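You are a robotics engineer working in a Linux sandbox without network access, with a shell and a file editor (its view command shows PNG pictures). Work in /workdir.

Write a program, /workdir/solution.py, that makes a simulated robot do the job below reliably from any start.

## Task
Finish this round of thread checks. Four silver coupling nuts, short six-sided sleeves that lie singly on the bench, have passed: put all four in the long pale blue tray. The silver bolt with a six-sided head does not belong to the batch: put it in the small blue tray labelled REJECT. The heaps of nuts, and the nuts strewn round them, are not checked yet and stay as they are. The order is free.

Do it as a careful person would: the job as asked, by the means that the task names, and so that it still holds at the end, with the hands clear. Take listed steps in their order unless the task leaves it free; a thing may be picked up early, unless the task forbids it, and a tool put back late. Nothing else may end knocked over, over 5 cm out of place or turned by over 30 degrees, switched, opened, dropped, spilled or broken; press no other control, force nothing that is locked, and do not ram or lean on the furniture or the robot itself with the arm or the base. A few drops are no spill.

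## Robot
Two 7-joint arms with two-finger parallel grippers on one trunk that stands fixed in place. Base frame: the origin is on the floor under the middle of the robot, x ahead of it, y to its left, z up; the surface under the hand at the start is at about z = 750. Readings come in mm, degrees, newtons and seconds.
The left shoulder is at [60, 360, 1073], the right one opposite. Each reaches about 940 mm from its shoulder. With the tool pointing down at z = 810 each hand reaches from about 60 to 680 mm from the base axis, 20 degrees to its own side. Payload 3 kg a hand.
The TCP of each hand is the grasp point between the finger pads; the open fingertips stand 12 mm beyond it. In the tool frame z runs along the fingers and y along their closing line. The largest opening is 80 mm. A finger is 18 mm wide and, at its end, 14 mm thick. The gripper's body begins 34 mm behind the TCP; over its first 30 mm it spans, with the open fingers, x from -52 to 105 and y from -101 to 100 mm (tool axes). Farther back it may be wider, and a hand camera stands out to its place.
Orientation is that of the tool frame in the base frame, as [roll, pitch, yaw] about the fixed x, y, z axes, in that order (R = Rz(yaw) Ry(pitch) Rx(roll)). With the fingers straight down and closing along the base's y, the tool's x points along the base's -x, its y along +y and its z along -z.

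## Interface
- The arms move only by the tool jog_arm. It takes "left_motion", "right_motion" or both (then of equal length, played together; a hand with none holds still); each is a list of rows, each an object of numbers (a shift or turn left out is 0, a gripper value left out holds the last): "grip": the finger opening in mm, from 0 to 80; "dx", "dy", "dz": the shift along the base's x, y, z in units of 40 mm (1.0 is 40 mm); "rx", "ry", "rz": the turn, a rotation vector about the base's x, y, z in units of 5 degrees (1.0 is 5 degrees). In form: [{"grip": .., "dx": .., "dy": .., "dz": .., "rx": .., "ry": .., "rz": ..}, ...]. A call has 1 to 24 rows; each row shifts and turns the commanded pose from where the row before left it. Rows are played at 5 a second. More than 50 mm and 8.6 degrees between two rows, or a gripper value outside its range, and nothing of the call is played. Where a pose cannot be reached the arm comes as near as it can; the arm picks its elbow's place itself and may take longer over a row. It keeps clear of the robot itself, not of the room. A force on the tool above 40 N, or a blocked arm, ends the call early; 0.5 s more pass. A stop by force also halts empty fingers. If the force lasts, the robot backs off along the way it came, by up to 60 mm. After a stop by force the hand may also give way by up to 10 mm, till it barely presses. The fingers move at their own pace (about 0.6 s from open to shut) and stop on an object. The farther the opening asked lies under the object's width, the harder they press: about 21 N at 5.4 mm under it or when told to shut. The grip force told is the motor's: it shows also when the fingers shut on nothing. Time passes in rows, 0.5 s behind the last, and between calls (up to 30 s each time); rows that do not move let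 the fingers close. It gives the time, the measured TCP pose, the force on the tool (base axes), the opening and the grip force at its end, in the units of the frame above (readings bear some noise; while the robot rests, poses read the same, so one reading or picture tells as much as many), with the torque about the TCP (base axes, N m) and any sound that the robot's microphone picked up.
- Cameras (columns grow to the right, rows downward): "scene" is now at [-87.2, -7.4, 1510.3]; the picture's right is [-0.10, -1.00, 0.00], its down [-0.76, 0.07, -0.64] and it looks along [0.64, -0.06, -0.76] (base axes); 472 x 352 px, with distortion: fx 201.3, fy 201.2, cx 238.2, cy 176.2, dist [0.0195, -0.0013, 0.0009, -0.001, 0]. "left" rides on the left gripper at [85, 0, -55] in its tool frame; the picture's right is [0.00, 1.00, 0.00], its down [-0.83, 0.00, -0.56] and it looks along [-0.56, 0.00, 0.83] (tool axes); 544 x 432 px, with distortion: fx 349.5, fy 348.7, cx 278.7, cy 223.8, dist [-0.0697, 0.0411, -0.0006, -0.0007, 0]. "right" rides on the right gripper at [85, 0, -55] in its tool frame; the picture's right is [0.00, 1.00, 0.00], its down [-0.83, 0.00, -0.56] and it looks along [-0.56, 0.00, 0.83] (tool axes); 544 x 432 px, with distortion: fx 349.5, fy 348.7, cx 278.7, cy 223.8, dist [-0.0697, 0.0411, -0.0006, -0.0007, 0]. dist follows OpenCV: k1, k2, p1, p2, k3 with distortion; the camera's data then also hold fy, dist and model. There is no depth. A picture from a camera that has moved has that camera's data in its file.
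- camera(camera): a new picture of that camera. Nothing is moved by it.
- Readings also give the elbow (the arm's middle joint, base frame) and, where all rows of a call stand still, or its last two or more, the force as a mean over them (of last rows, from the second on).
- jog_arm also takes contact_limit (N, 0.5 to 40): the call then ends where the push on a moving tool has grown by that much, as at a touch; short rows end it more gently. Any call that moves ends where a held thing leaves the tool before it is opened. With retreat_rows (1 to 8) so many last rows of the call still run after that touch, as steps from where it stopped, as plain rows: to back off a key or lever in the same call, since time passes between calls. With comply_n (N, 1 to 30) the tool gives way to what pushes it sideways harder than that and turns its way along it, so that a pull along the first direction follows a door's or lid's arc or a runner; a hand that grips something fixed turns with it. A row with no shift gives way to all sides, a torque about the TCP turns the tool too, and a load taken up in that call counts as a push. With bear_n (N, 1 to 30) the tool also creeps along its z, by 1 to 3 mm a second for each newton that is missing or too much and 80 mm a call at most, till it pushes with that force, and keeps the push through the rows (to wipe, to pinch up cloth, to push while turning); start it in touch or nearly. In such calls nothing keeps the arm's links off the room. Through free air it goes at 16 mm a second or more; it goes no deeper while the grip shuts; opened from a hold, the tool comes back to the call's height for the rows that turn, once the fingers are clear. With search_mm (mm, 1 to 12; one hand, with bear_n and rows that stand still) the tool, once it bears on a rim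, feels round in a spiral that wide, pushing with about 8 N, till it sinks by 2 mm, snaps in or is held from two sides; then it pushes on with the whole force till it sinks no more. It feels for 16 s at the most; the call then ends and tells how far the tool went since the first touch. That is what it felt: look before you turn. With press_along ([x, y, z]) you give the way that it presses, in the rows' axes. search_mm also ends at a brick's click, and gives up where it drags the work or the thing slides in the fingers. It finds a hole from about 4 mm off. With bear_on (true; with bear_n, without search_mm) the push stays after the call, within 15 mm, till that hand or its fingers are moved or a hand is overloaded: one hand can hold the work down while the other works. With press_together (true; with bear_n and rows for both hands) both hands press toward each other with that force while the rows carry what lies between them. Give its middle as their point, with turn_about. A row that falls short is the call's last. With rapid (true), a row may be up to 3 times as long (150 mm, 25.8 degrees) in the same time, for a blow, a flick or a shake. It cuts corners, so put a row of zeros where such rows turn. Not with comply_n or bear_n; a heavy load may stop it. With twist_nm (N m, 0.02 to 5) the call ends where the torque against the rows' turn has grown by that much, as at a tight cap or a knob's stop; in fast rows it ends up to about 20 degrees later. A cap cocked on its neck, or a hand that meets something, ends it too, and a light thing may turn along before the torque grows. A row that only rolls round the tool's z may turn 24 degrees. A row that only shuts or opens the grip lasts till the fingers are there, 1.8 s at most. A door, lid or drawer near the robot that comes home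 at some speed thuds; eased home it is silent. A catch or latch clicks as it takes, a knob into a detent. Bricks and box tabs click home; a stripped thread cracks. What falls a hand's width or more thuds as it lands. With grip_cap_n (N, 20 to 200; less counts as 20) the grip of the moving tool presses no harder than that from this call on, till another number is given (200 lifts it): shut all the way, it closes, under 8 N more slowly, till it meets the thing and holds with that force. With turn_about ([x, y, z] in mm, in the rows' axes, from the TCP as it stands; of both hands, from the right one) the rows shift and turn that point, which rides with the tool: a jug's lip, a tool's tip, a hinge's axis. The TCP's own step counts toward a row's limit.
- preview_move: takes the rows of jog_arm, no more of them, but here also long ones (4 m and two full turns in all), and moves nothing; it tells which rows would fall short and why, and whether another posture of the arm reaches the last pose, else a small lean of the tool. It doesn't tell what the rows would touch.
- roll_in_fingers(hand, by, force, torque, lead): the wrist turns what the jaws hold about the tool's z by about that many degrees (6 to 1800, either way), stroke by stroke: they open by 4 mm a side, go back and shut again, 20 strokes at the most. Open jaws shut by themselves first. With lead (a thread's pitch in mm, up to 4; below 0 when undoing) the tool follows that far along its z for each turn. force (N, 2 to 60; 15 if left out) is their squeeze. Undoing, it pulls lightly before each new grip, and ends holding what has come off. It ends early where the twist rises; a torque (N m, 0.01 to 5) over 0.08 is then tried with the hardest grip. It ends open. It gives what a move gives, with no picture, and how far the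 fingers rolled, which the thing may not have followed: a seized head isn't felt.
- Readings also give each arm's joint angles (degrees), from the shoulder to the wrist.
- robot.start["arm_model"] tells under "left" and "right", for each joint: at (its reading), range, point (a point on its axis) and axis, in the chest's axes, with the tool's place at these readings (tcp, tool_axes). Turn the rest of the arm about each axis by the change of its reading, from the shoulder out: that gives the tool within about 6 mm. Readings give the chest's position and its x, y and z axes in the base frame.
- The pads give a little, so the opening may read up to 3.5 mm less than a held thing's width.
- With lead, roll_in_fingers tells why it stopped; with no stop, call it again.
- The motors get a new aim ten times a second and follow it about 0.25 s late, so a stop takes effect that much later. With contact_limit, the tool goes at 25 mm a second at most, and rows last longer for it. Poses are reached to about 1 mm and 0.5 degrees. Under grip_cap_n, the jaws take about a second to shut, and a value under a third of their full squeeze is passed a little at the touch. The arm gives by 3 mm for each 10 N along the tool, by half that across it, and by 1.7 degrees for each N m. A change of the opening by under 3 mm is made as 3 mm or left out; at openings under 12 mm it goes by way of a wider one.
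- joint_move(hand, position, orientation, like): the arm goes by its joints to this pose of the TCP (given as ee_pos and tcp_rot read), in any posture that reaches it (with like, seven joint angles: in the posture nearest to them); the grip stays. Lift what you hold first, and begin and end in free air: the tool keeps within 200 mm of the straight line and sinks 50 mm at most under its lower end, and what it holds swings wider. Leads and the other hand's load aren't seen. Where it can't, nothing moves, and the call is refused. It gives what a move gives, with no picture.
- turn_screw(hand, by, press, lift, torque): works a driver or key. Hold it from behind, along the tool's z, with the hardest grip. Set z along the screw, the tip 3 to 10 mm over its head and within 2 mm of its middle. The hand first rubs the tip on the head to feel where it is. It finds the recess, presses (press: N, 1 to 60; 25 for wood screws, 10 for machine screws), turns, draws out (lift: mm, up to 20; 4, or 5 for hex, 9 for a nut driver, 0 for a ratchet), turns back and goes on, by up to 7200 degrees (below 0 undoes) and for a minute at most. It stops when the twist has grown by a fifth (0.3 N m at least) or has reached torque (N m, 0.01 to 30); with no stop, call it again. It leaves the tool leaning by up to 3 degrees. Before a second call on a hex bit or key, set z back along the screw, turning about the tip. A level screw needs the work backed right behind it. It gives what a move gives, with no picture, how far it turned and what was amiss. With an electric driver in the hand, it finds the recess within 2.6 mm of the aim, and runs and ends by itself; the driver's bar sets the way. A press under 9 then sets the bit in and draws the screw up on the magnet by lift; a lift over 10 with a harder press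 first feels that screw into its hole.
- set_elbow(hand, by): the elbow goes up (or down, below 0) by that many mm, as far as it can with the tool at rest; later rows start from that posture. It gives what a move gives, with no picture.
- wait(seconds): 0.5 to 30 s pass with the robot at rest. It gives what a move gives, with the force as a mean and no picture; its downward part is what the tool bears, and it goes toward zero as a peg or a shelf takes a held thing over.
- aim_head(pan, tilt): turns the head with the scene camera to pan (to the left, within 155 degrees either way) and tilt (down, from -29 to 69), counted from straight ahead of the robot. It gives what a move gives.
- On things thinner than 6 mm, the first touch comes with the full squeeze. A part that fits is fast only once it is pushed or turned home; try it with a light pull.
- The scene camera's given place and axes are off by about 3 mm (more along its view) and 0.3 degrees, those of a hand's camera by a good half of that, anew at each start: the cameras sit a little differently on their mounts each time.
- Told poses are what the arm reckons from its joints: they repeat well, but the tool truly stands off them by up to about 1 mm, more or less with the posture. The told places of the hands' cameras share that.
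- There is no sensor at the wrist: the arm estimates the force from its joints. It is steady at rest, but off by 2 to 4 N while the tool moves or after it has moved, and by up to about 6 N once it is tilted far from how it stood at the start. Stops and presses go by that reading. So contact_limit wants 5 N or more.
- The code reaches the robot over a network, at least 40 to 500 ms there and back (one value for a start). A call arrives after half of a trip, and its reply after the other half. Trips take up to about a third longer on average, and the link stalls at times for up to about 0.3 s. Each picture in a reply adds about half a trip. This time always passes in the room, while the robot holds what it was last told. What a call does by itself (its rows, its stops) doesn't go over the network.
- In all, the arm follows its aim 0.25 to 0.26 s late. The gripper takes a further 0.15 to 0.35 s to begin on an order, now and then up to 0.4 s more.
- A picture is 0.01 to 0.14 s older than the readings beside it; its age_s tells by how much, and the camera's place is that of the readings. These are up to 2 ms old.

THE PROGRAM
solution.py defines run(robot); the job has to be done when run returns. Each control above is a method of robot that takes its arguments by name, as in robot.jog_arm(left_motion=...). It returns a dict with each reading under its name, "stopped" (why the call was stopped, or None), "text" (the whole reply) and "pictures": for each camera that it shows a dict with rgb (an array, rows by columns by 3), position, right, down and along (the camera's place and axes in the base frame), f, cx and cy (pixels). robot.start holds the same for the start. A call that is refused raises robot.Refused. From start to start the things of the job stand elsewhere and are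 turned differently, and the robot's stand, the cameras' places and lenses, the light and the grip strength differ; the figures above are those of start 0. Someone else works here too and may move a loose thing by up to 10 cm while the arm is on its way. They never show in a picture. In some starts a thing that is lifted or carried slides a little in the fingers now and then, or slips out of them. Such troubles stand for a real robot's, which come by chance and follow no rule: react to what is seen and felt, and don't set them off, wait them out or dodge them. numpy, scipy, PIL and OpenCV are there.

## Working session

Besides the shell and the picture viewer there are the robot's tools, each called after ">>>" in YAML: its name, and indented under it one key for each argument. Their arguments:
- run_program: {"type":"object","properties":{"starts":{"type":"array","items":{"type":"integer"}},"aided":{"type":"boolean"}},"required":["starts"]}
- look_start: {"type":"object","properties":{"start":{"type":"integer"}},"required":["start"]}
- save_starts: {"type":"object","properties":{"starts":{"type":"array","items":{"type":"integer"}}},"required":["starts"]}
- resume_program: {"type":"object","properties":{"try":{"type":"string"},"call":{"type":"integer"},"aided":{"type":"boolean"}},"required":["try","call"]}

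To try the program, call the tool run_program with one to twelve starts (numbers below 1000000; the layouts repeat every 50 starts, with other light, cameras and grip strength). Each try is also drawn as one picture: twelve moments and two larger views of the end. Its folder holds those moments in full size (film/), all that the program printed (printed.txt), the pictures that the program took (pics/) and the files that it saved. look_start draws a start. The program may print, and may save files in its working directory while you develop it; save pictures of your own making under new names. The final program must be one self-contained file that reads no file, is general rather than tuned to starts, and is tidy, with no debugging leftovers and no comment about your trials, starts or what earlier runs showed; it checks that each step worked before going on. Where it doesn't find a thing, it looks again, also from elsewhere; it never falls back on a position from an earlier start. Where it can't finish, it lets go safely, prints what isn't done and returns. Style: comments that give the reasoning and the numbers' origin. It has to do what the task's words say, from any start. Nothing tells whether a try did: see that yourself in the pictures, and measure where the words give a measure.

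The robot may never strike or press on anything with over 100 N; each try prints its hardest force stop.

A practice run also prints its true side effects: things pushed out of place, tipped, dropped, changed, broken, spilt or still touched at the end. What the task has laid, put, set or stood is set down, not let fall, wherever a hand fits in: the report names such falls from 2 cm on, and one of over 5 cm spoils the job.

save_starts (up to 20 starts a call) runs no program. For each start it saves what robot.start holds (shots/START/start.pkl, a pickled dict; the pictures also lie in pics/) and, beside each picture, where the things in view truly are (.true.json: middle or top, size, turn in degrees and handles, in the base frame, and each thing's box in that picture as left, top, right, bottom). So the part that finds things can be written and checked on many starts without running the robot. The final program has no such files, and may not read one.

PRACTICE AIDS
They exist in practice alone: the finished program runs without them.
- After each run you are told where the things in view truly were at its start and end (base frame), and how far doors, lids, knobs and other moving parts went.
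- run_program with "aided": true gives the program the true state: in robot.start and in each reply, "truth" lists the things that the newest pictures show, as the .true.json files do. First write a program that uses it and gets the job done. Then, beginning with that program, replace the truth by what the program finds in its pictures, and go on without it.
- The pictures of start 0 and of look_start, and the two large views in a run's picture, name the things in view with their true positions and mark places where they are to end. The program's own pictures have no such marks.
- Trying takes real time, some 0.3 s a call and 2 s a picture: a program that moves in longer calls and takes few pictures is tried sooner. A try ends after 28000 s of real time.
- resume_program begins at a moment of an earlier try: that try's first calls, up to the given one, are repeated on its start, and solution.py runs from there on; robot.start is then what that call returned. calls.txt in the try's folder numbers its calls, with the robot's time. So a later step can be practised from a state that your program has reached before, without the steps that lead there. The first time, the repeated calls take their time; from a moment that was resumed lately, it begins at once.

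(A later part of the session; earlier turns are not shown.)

View /workdir/dev/p.png

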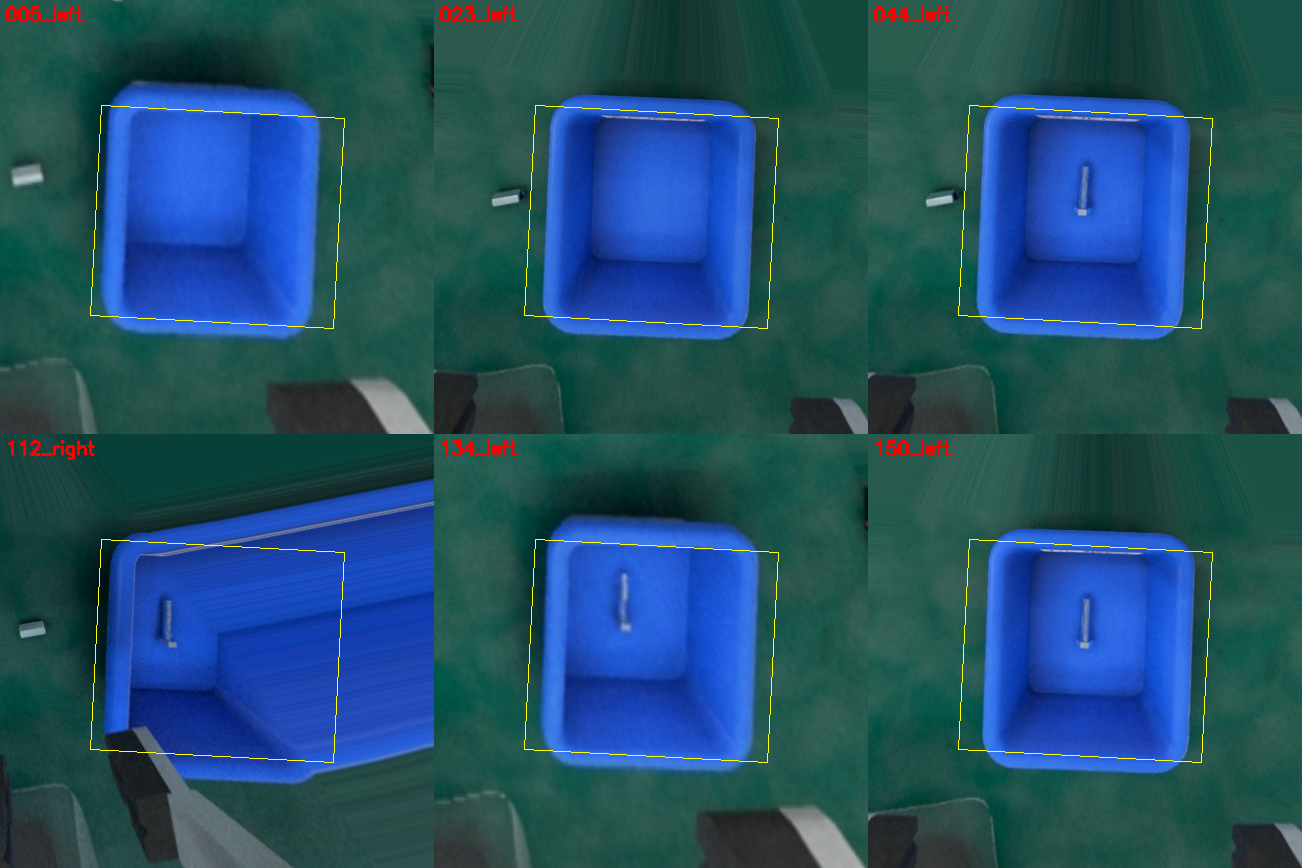

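View /workdir/runs/015_start40/film/09_175s.png

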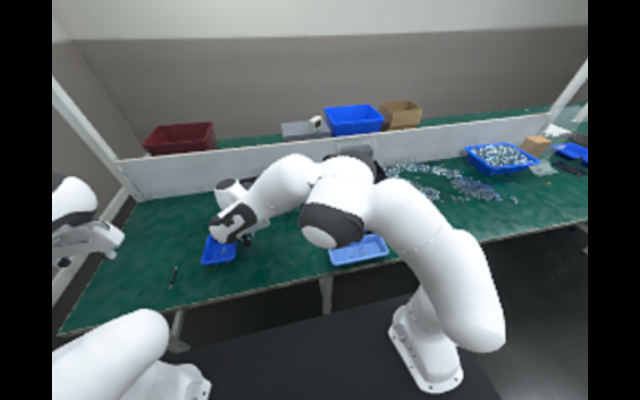

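>>> run_program:
  starts: [7342,15843,29144,60395,123446,305797,581248,904699]

```text
start 7342: the program ran to its end; ended at 235 s after 126 calls; force stops 0; side effects: none; picture: runs/016_start7342/film.png
truly, at the start (base frame, mm): coupling nut middle [520.0, -50.0, 754.0], turned -90.0 degrees; pale blue tray middle [362.0, -365.0, 770.0], turned -90.0 degrees; coupling nut middle [500.0, 70.0, 754.0], turned 10.0 degrees; reject tray middle [611.0, 329.0, 772.0], turned 31.0 degrees; shallow parts tray middle [605.0, -372.0, 775.0], turned 9.0 degrees; wide clear plastic bag middle [750.0, -20.0, 835.0]; wide black foam block middle [750.0, -20.0, 819.0], turned -82.0 degrees; thread gauge middle [419.0, 350.0, 754.0], turned -90.0 degrees
truly, at the end (base frame, mm): coupling nut middle [373.0, -391.0, 758.0], turned -179.0 degrees; pale blue tray middle [362.0, -365.0, 770.0], turned -90.0 degrees; coupling nut middle [374.0, -339.0, 758.0], turned -180.0 degrees; coupling nut middle [345.0, -392.0, 758.0], turned 0.0 degrees; coupling nut middle [346.0, -340.0, 758.0], turned 0.0 degrees; 30 mm hex bolt middle [611.0, 325.0, 757.0], turned 3.0 degrees; reject tray middle [611.0, 329.0, 772.0], turned 31.0 degrees; thread gauge middle [419.0, 350.0, 754.0], turned -90.0 degrees; shallow parts tray middle [605.0, -372.0, 775.0], turned 9.0 degrees
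Done: 1 of 1 bolt(s) seen in the REJECT tray.
Done: 4 of 4 nut(s) seen in the pale blue tray.

start 15843: the program ran to its end; ended at 221 s after 126 calls; force stops 0; side effects: none; picture: runs/016_start15843/film.png
truly, at the start (base frame, mm): coupling nut middle [520.0, -50.0, 754.0], turned -90.0 degrees; pale blue tray middle [362.0, -365.0, 770.0], turned -90.0 degrees; coupling nut middle [500.0, 70.0, 754.0], turned 10.0 degrees; reject tray middle [705.0, 348.0, 772.0], turned -147.0 degrees; wide clear plastic bag middle [750.0, -20.0, 835.0]; wide black foam block middle [750.0, -20.0, 819.0], turned -82.0 degrees; shallow parts tray middle [605.0, -372.0, 775.0], turned 9.0 degrees; thread gauge middle [419.0, 350.0, 754.0], turned -90.0 degrees; black fabric pouch middle [703.0, -568.0, 838.0]
truly, at the end (base frame, mm): coupling nut middle [347.0, -390.0, 758.0], turned -178.0 degrees; pale blue tray middle [362.0, -365.0, 770.0], turned -90.0 degrees; coupling nut middle [359.0, -301.0, 758.0], turned -177.0 degrees; coupling nut middle [373.0, -392.0, 758.0], turned 0.0 degrees; coupling nut middle [373.0, -339.0, 758.0], turned 1.0 degrees; 30 mm hex bolt middle [704.0, 343.0, 757.0], turned 3.0 degrees; reject tray middle [705.0, 348.0, 772.0], turned -147.0 degrees; thread gauge middle [419.0, 350.0, 754.0], turned -90.0 degrees; shallow parts tray middle [605.0, -372.0, 775.0], turned 9.0 degrees
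Done: 1 of 1 bolt(s) seen in the REJECT tray.
Done: 4 of 4 nut(s) seen in the pale blue tray.

start 29144: the program ran to its end; ended at 227 s after 126 calls; force stops 0; side effects: none; picture: runs/016_start29144/film.png
truly, at the start (base frame, mm): coupling nut middle [520.0, 50.0, 754.0], turned -90.0 degrees; pale blue tray middle [362.0, -265.0, 770.0], turned -90.0 degrees; coupling nut middle [400.0, 110.0, 754.0], turned -50.0 degrees; coupling nut middle [500.0, 170.0, 754.0], turned 10.0 degrees; 30 mm hex bolt middle [363.0, 229.0, 754.0], turned -90.0 degrees; reject tray middle [685.0, 473.0, 772.0], turned 123.0 degrees; shallow parts tray middle [605.0, -272.0, 775.0], turned 9.0 degrees; wide clear plastic bag middle [750.0, 80.0, 835.0]; wide black foam block middle [750.0, 80.0, 819.0], turned -82.0 degrees; thread gauge middle [419.0, 450.0, 754.0], turned -90.0 degrees; black fabric pouch middle [703.0, -468.0, 838.0]
truly, at the end (base frame, mm): coupling nut middle [376.0, -240.0, 758.0], turned -178.0 degrees; pale blue tray middle [362.0, -265.0, 770.0], turned -90.0 degrees; coupling nut middle [351.0, -238.0, 758.0], turned -179.0 degrees; coupling nut middle [348.0, -290.0, 758.0], turned 2.0 degrees; coupling nut middle [376.0, -289.0, 758.0], turned 0.0 degrees; 30 mm hex bolt middle [686.0, 470.0, 757.0], turned -57.0 degrees; reject tray middle [685.0, 473.0, 772.0], turned 123.0 degrees; thread gauge middle [419.0, 450.0, 754.0], turned -90.0 degrees; black fabric pouch middle [703.0, -468.0, 838.0]
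Done: 1 of 1 bolt(s) seen in the REJECT tray.
Done: 4 of 4 nut(s) seen in the pale blue tray.

start 60395: the program ran to its end; ended at 216 s after 126 calls; force stops 0; side effects: none; picture: runs/016_start60395/film.png
truly, at the start (base frame, mm): coupling nut middle [520.0, 0.0, 754.0], turned -90.0 degrees; pale blue tray middle [362.0, -315.0, 770.0], turned -90.0 degrees; coupling nut middle [500.0, 120.0, 754.0], turned 10.0 degrees; reject tray middle [610.0, 324.0, 772.0], turned 1.0 degrees; thread gauge middle [419.0, 400.0, 754.0], turned -90.0 degrees; shallow parts tray middle [605.0, -322.0, 775.0], turned 9.0 degrees; wide clear plastic bag middle [750.0, 30.0, 835.0]; wide black foam block middle [750.0, 30.0, 819.0], turned -82.0 degrees
truly, at the end (base frame, mm): coupling nut middle [346.0, -338.0, 758.0], turned 180.0 degrees; pale blue tray middle [362.0, -315.0, 770.0], turned -90.0 degrees; coupling nut middle [346.0, -285.0, 758.0], turned -177.0 degrees; coupling nut middle [375.0, -339.0, 758.0], turned 0.0 degrees; coupling nut middle [373.0, -285.0, 758.0], turned 0.0 degrees; 30 mm hex bolt middle [609.0, 326.0, 757.0], turned 2.0 degrees; reject tray middle [610.0, 324.0, 772.0], turned 1.0 degrees; thread gauge middle [419.0, 400.0, 754.0], turned -90.0 degrees; shallow parts tray middle [605.0, -322.0, 775.0], turned 9.0 degrees; black fabric pouch middle [703.0, -518.0, 838.0]
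Done: 1 of 1 bolt(s) seen in the REJECT tray.
Done: 4 of 4 nut(s) seen in the pale blue tray.

start 123446: the program ran to its end; ended at 260 s after 127 calls; force stops 0; side effects: none; picture: runs/016_start123446/film.png
truly, at the start (base frame, mm): coupling nut middle [520.0, 50.0, 754.0], turned -90.0 degrees; pale blue tray middle [362.0, -265.0, 770.0], turned -90.0 degrees; coupling nut middle [400.0, 110.0, 754.0], turned -50.0 degrees; coupling nut middle [500.0, 170.0, 754.0], turned 10.0 degrees; 30 mm hex bolt middle [363.0, 229.0, 754.0], turned -90.0 degrees; reject tray middle [657.0, 354.0, 772.0], turned -103.0 degrees; thread gauge middle [419.0, 450.0, 754.0], turned -90.0 degrees; shallow parts tray middle [605.0, -272.0, 775.0], turned 9.0 degrees; wide clear plastic bag middle [750.0, 80.0, 835.0]; wide black foam block middle [750.0, 80.0, 819.0], turned -82.0 degrees
truly, at the end (base frame, mm): coupling nut middle [348.0, -240.0, 758.0], turned 178.0 degrees; pale blue tray middle [362.0, -265.0, 770.0], turned -90.0 degrees; coupling nut middle [374.0, -240.0, 758.0], turned -179.0 degrees; coupling nut middle [349.0, -292.0, 758.0], turned -1.0 degrees; coupling nut middle [376.0, -292.0, 758.0], turned 0.0 degrees; 30 mm hex bolt middle [653.0, 353.0, 757.0], turned -105.0 degrees; reject tray middle [657.0, 354.0, 772.0], turned -103.0 degrees; thread gauge middle [419.0, 450.0, 754.0], turned -90.0 degrees; black fabric pouch middle [703.0, -468.0, 838.0]
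Done: 1 of 1 bolt(s) seen in the REJECT tray.
Done: 4 of 4 nut(s) seen in the pale blue tray.

start 305797: the program ran to its end; ended at 236 s after 126 calls; force stops 0; side effects: none; picture: runs/016_start305797/film.png
truly, at the start (base frame, mm): coupling nut middle [520.0, -50.0, 754.0], turned -90.0 degrees; pale blue tray middle [362.0, -365.0, 770.0], turned -90.0 degrees; coupling nut middle [400.0, 10.0, 754.0], turned -50.0 degrees; coupling nut middle [500.0, 70.0, 754.0], turned 10.0 degrees; reject tray middle [554.0, 401.0, 772.0], turned 88.0 degrees; wide clear plastic bag middle [750.0, -20.0, 835.0]; wide black foam block middle [750.0, -20.0, 819.0], turned -82.0 degrees; thread gauge middle [419.0, 350.0, 754.0], turned -90.0 degrees; shallow parts tray middle [605.0, -372.0, 775.0], turned 9.0 degrees
truly, at the end (base frame, mm): coupling nut middle [347.0, -391.0, 758.0], turned 178.0 degrees; pale blue tray middle [362.0, -365.0, 770.0], turned -90.0 degrees; coupling nut middle [359.0, -300.0, 758.0], turned -178.0 degrees; coupling nut middle [375.0, -391.0, 758.0], turned -1.0 degrees; coupling nut middle [376.0, -338.0, 758.0], turned 1.0 degrees; 30 mm hex bolt middle [549.0, 399.0, 757.0], turned -90.0 degrees; reject tray middle [554.0, 401.0, 772.0], turned 88.0 degrees; thread gauge middle [419.0, 350.0, 754.0], turned -90.0 degrees; shallow parts tray middle [605.0, -372.0, 775.0], turned 9.0 degrees
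Done: 1 of 1 bolt(s) seen in the REJECT tray.
Done: 4 of 4 nut(s) seen in the pale blue tray.

start 581248: the program ran to its end; ended at 215 s after 126 calls; force stops 0; side effects: none; picture: runs/016_start581248/film.png
truly, at the start (base frame, mm): coupling nut middle [520.0, 0.0, 754.0], turned -90.0 degrees; pale blue tray middle [362.0, -315.0, 770.0], turned -90.0 degrees; coupling nut middle [500.0, 120.0, 754.0], turned 10.0 degrees; reject tray middle [572.0, 290.0, 772.0], turned -136.0 degrees; shallow parts tray middle [605.0, -322.0, 775.0], turned 9.0 degrees; wide clear plastic bag middle [750.0, 30.0, 835.0]; wide black foam block middle [750.0, 30.0, 819.0], turned -82.0 degrees; thread gauge middle [419.0, 400.0, 754.0], turned -90.0 degrees; black fabric pouch middle [703.0, -518.0, 838.0]; narrow clear plastic bag middle [867.0, -470.0, 868.0]; narrow black foam block middle [867.0, -475.0, 849.0], turned -90.0 degrees
truly, at the end (base frame, mm): coupling nut middle [372.0, -342.0, 758.0], turned 179.0 degrees; pale blue tray middle [362.0, -315.0, 770.0], turned -90.0 degrees; coupling nut middle [369.0, -290.0, 758.0], turned -178.0 degrees; coupling nut middle [342.0, -341.0, 758.0], turned 1.0 degrees; coupling nut middle [348.0, -290.0, 758.0], turned -3.0 degrees; 30 mm hex bolt middle [570.0, 290.0, 757.0], turned 14.0 degrees; reject tray middle [572.0, 290.0, 772.0], turned -136.0 degrees; thread gauge middle [419.0, 400.0, 754.0], turned -90.0 degrees; shallow parts tray middle [605.0, -322.0, 775.0], turned 9.0 degrees; black fabric pouch middle [703.0, -518.0, 838.0]
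Done: 1 of 1 bolt(s) seen in the REJECT tray.
Done: 4 of 4 nut(s) seen in the pale blue tray.

start 904699: the program ran to its end; ended at 268 s after 126 calls; force stops 0; side effects: none; picture: runs/016_start904699/film.png
truly, at the start (base frame, mm): pale blue tray middle [312.0, -315.0, 770.0], turned -90.0 degrees; coupling nut middle [450.0, 120.0, 754.0], turned 10.0 degrees; reject tray middle [631.0, 309.0, 772.0], turned 80.0 degrees; wide clear plastic bag middle [700.0, 30.0, 835.0]; wide black foam block middle [700.0, 30.0, 819.0], turned -82.0 degrees; thread gauge middle [369.0, 400.0, 754.0], turned -90.0 degrees; shallow parts tray middle [555.0, -322.0, 775.0], turned 9.0 degrees; black fabric pouch middle [653.0, -518.0, 838.0]
truly, at the end (base frame, mm): coupling nut middle [301.0, -290.0, 758.0], turned -180.0 degrees; pale blue tray middle [312.0, -315.0, 770.0], turned -90.0 degrees; coupling nut middle [326.0, -290.0, 758.0], turned 180.0 degrees; coupling nut middle [294.0, -341.0, 758.0], turned -2.0 degrees; coupling nut middle [313.0, -381.0, 758.0], turned 0.0 degrees; 30 mm hex bolt middle [628.0, 310.0, 757.0], turned -100.0 degrees; reject tray middle [631.0, 309.0, 772.0], turned 80.0 degrees; thread gauge middle [369.0, 400.0, 754.0], turned -90.0 degrees; shallow parts tray middle [555.0, -322.0, 775.0], turned 9.0 degrees; black fabric pouch middle [653.0, -518.0, 838.0]
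Done: 1 of 1 bolt(s) seen in the REJECT tray.
Done: 4 of 4 nut(s) seen in the pale blue tray.
```

```bash
cd /workdir && cmp solution.py runs/016_start123446/solution.py && cmp solution.py runs/015_start30/solution.py && echo same file; grep -nE "open\(|import (os|sys|pickle|json)|truth" solution.py; cat runs/01[56]_*/printed.txt | sort | uniq -c
python - <<'E'
for d in ('runs/016_start123446','runs/016_start29144'):
    rows=[l.split() for l in open(d+'/calls.txt') if l[0].isdigit()]
    t=0;out=[]
    for r in rows:
        dt=float(r[1])-t;t=float(r[1])
        out.append(f'\n[{r[0]} cam]' if r[3]=='camera' else f'{dt:.1f}')
    print(d,' '.join(out))
E
```

```text
same file
     20 Done: 1 of 1 bolt(s) seen in the REJECT tray.
     20 Done: 4 of 4 nut(s) seen in the pale blue tray.
runs/016_start123446 2.0 4.3 3.1 
[4 cam] 2.6 
[6 cam] 1.6 1.4 3.1 
[10 cam] 2.6 
[12 cam] 1.7 1.3 6.4 1.8 3.4 
[18 cam] 4.5 
[20 cam] 1.4 1.0 2.9 2.5 2.0 1.7 3.0 
[28 cam] 3.5 2.3 1.4 2.1 4.0 
[34 cam] 5.0 1.0 2.6 
[38 cam] 5.0 
[40 cam] 1.4 1.2 2.9 2.3 1.5 1.8 4.4 
[48 cam] 3.2 2.3 1.4 2.2 1.8 
[54 cam] 4.0 
[56 cam] 1.3 1.1 2.9 2.3 1.4 1.8 3.1 
[64 cam] 3.5 2.5 1.0 1.5 2.1 1.3 
[71 cam] 5.3 
[73 cam] 1.4 1.0 2.9 2.5 1.4 1.9 4.7 
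[81 cam] 3.6 2.3 1.2 2.1 1.8 
[87 cam] 6.0 
[89 cam] 1.5 1.2 2.8 2.5 1.6 1.9 5.1 
[97 cam] 3.4 2.3 1.9 2.1 1.8 
[103 cam] 3.0 2.4 3.1 
[107 cam] 2.6 
[109 cam] 1.7 1.2 3.1 
[113 cam] 2.6 
[115 cam] 1.6 1.6 6.5 1.0 3.3 
[121 cam] 4.3 1.2 2.5 
[125 cam] 2.4 2.4
runs/016_start29144 1.8 4.2 2.9 
[4 cam] 2.3 
[6 cam] 1.3 1.1 2.9 
[10 cam] 2.3 
[12 cam] 1.3 1.1 5.9 1.6 3.8 
[18 cam] 4.1 
[20 cam] 1.9 0.8 2.7 2.2 1.9 1.5 3.2 
[28 cam] 3.3 2.0 1.8 1.8 1.6 
[34 cam] 4.2 0.8 2.4 
[38 cam] 5.1 
[40 cam] 1.0 1.0 2.6 2.3 1.2 1.5 4.4 
[48 cam] 3.1 2.0 1.3 1.8 1.6 
[54 cam] 4.4 
[56 cam] 1.8 0.8 2.7 2.3 1.2 1.6 2.8 
[64 cam] 3.2 2.1 1.2 1.8 1.6 
[70 cam] 4.8 
[72 cam] 1.0 0.9 2.6 2.1 1.2 1.6 4.7 
[80 cam] 3.1 1.8 1.2 1.9 1.5 
[86 cam] 5.8 
[88 cam] 1.2 0.8 2.7 2.3 1.3 1.5 4.4 
[96 cam] 2.9 1.8 1.6 1.8 1.1 
[102 cam] 2.1 2.3 2.8 
[106 cam] 2.3 
[108 cam] 1.2 1.0 2.8 
[112 cam] 2.4 
[114 cam] 1.3 1.4 4.7 0.9 3.0 
[120 cam] 4.2 0.9 2.2 
[124 cam] 2.1 2.5
```

View /workdir/runs/016_start123446/film.png

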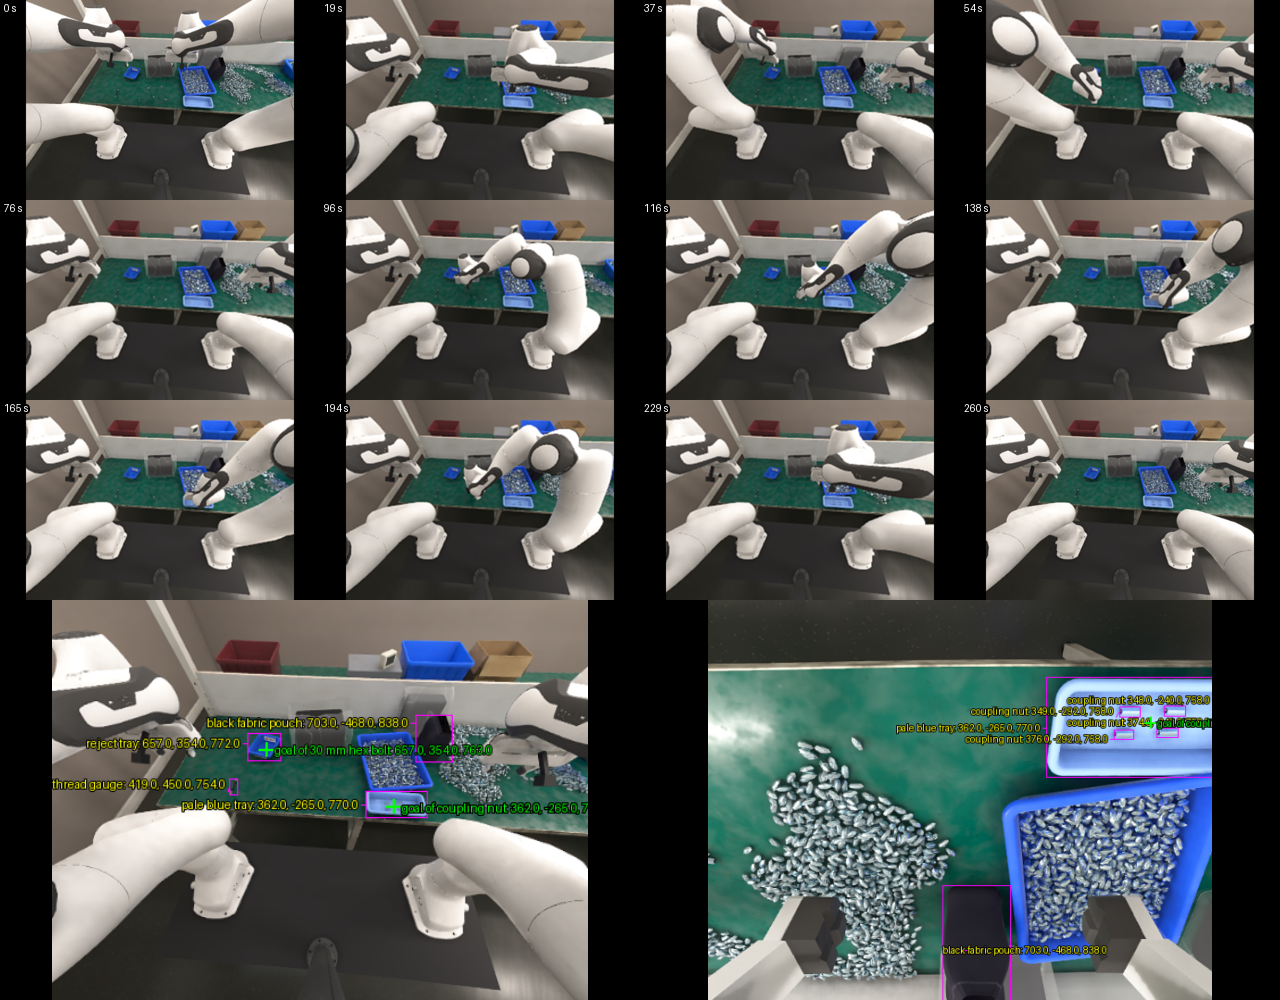

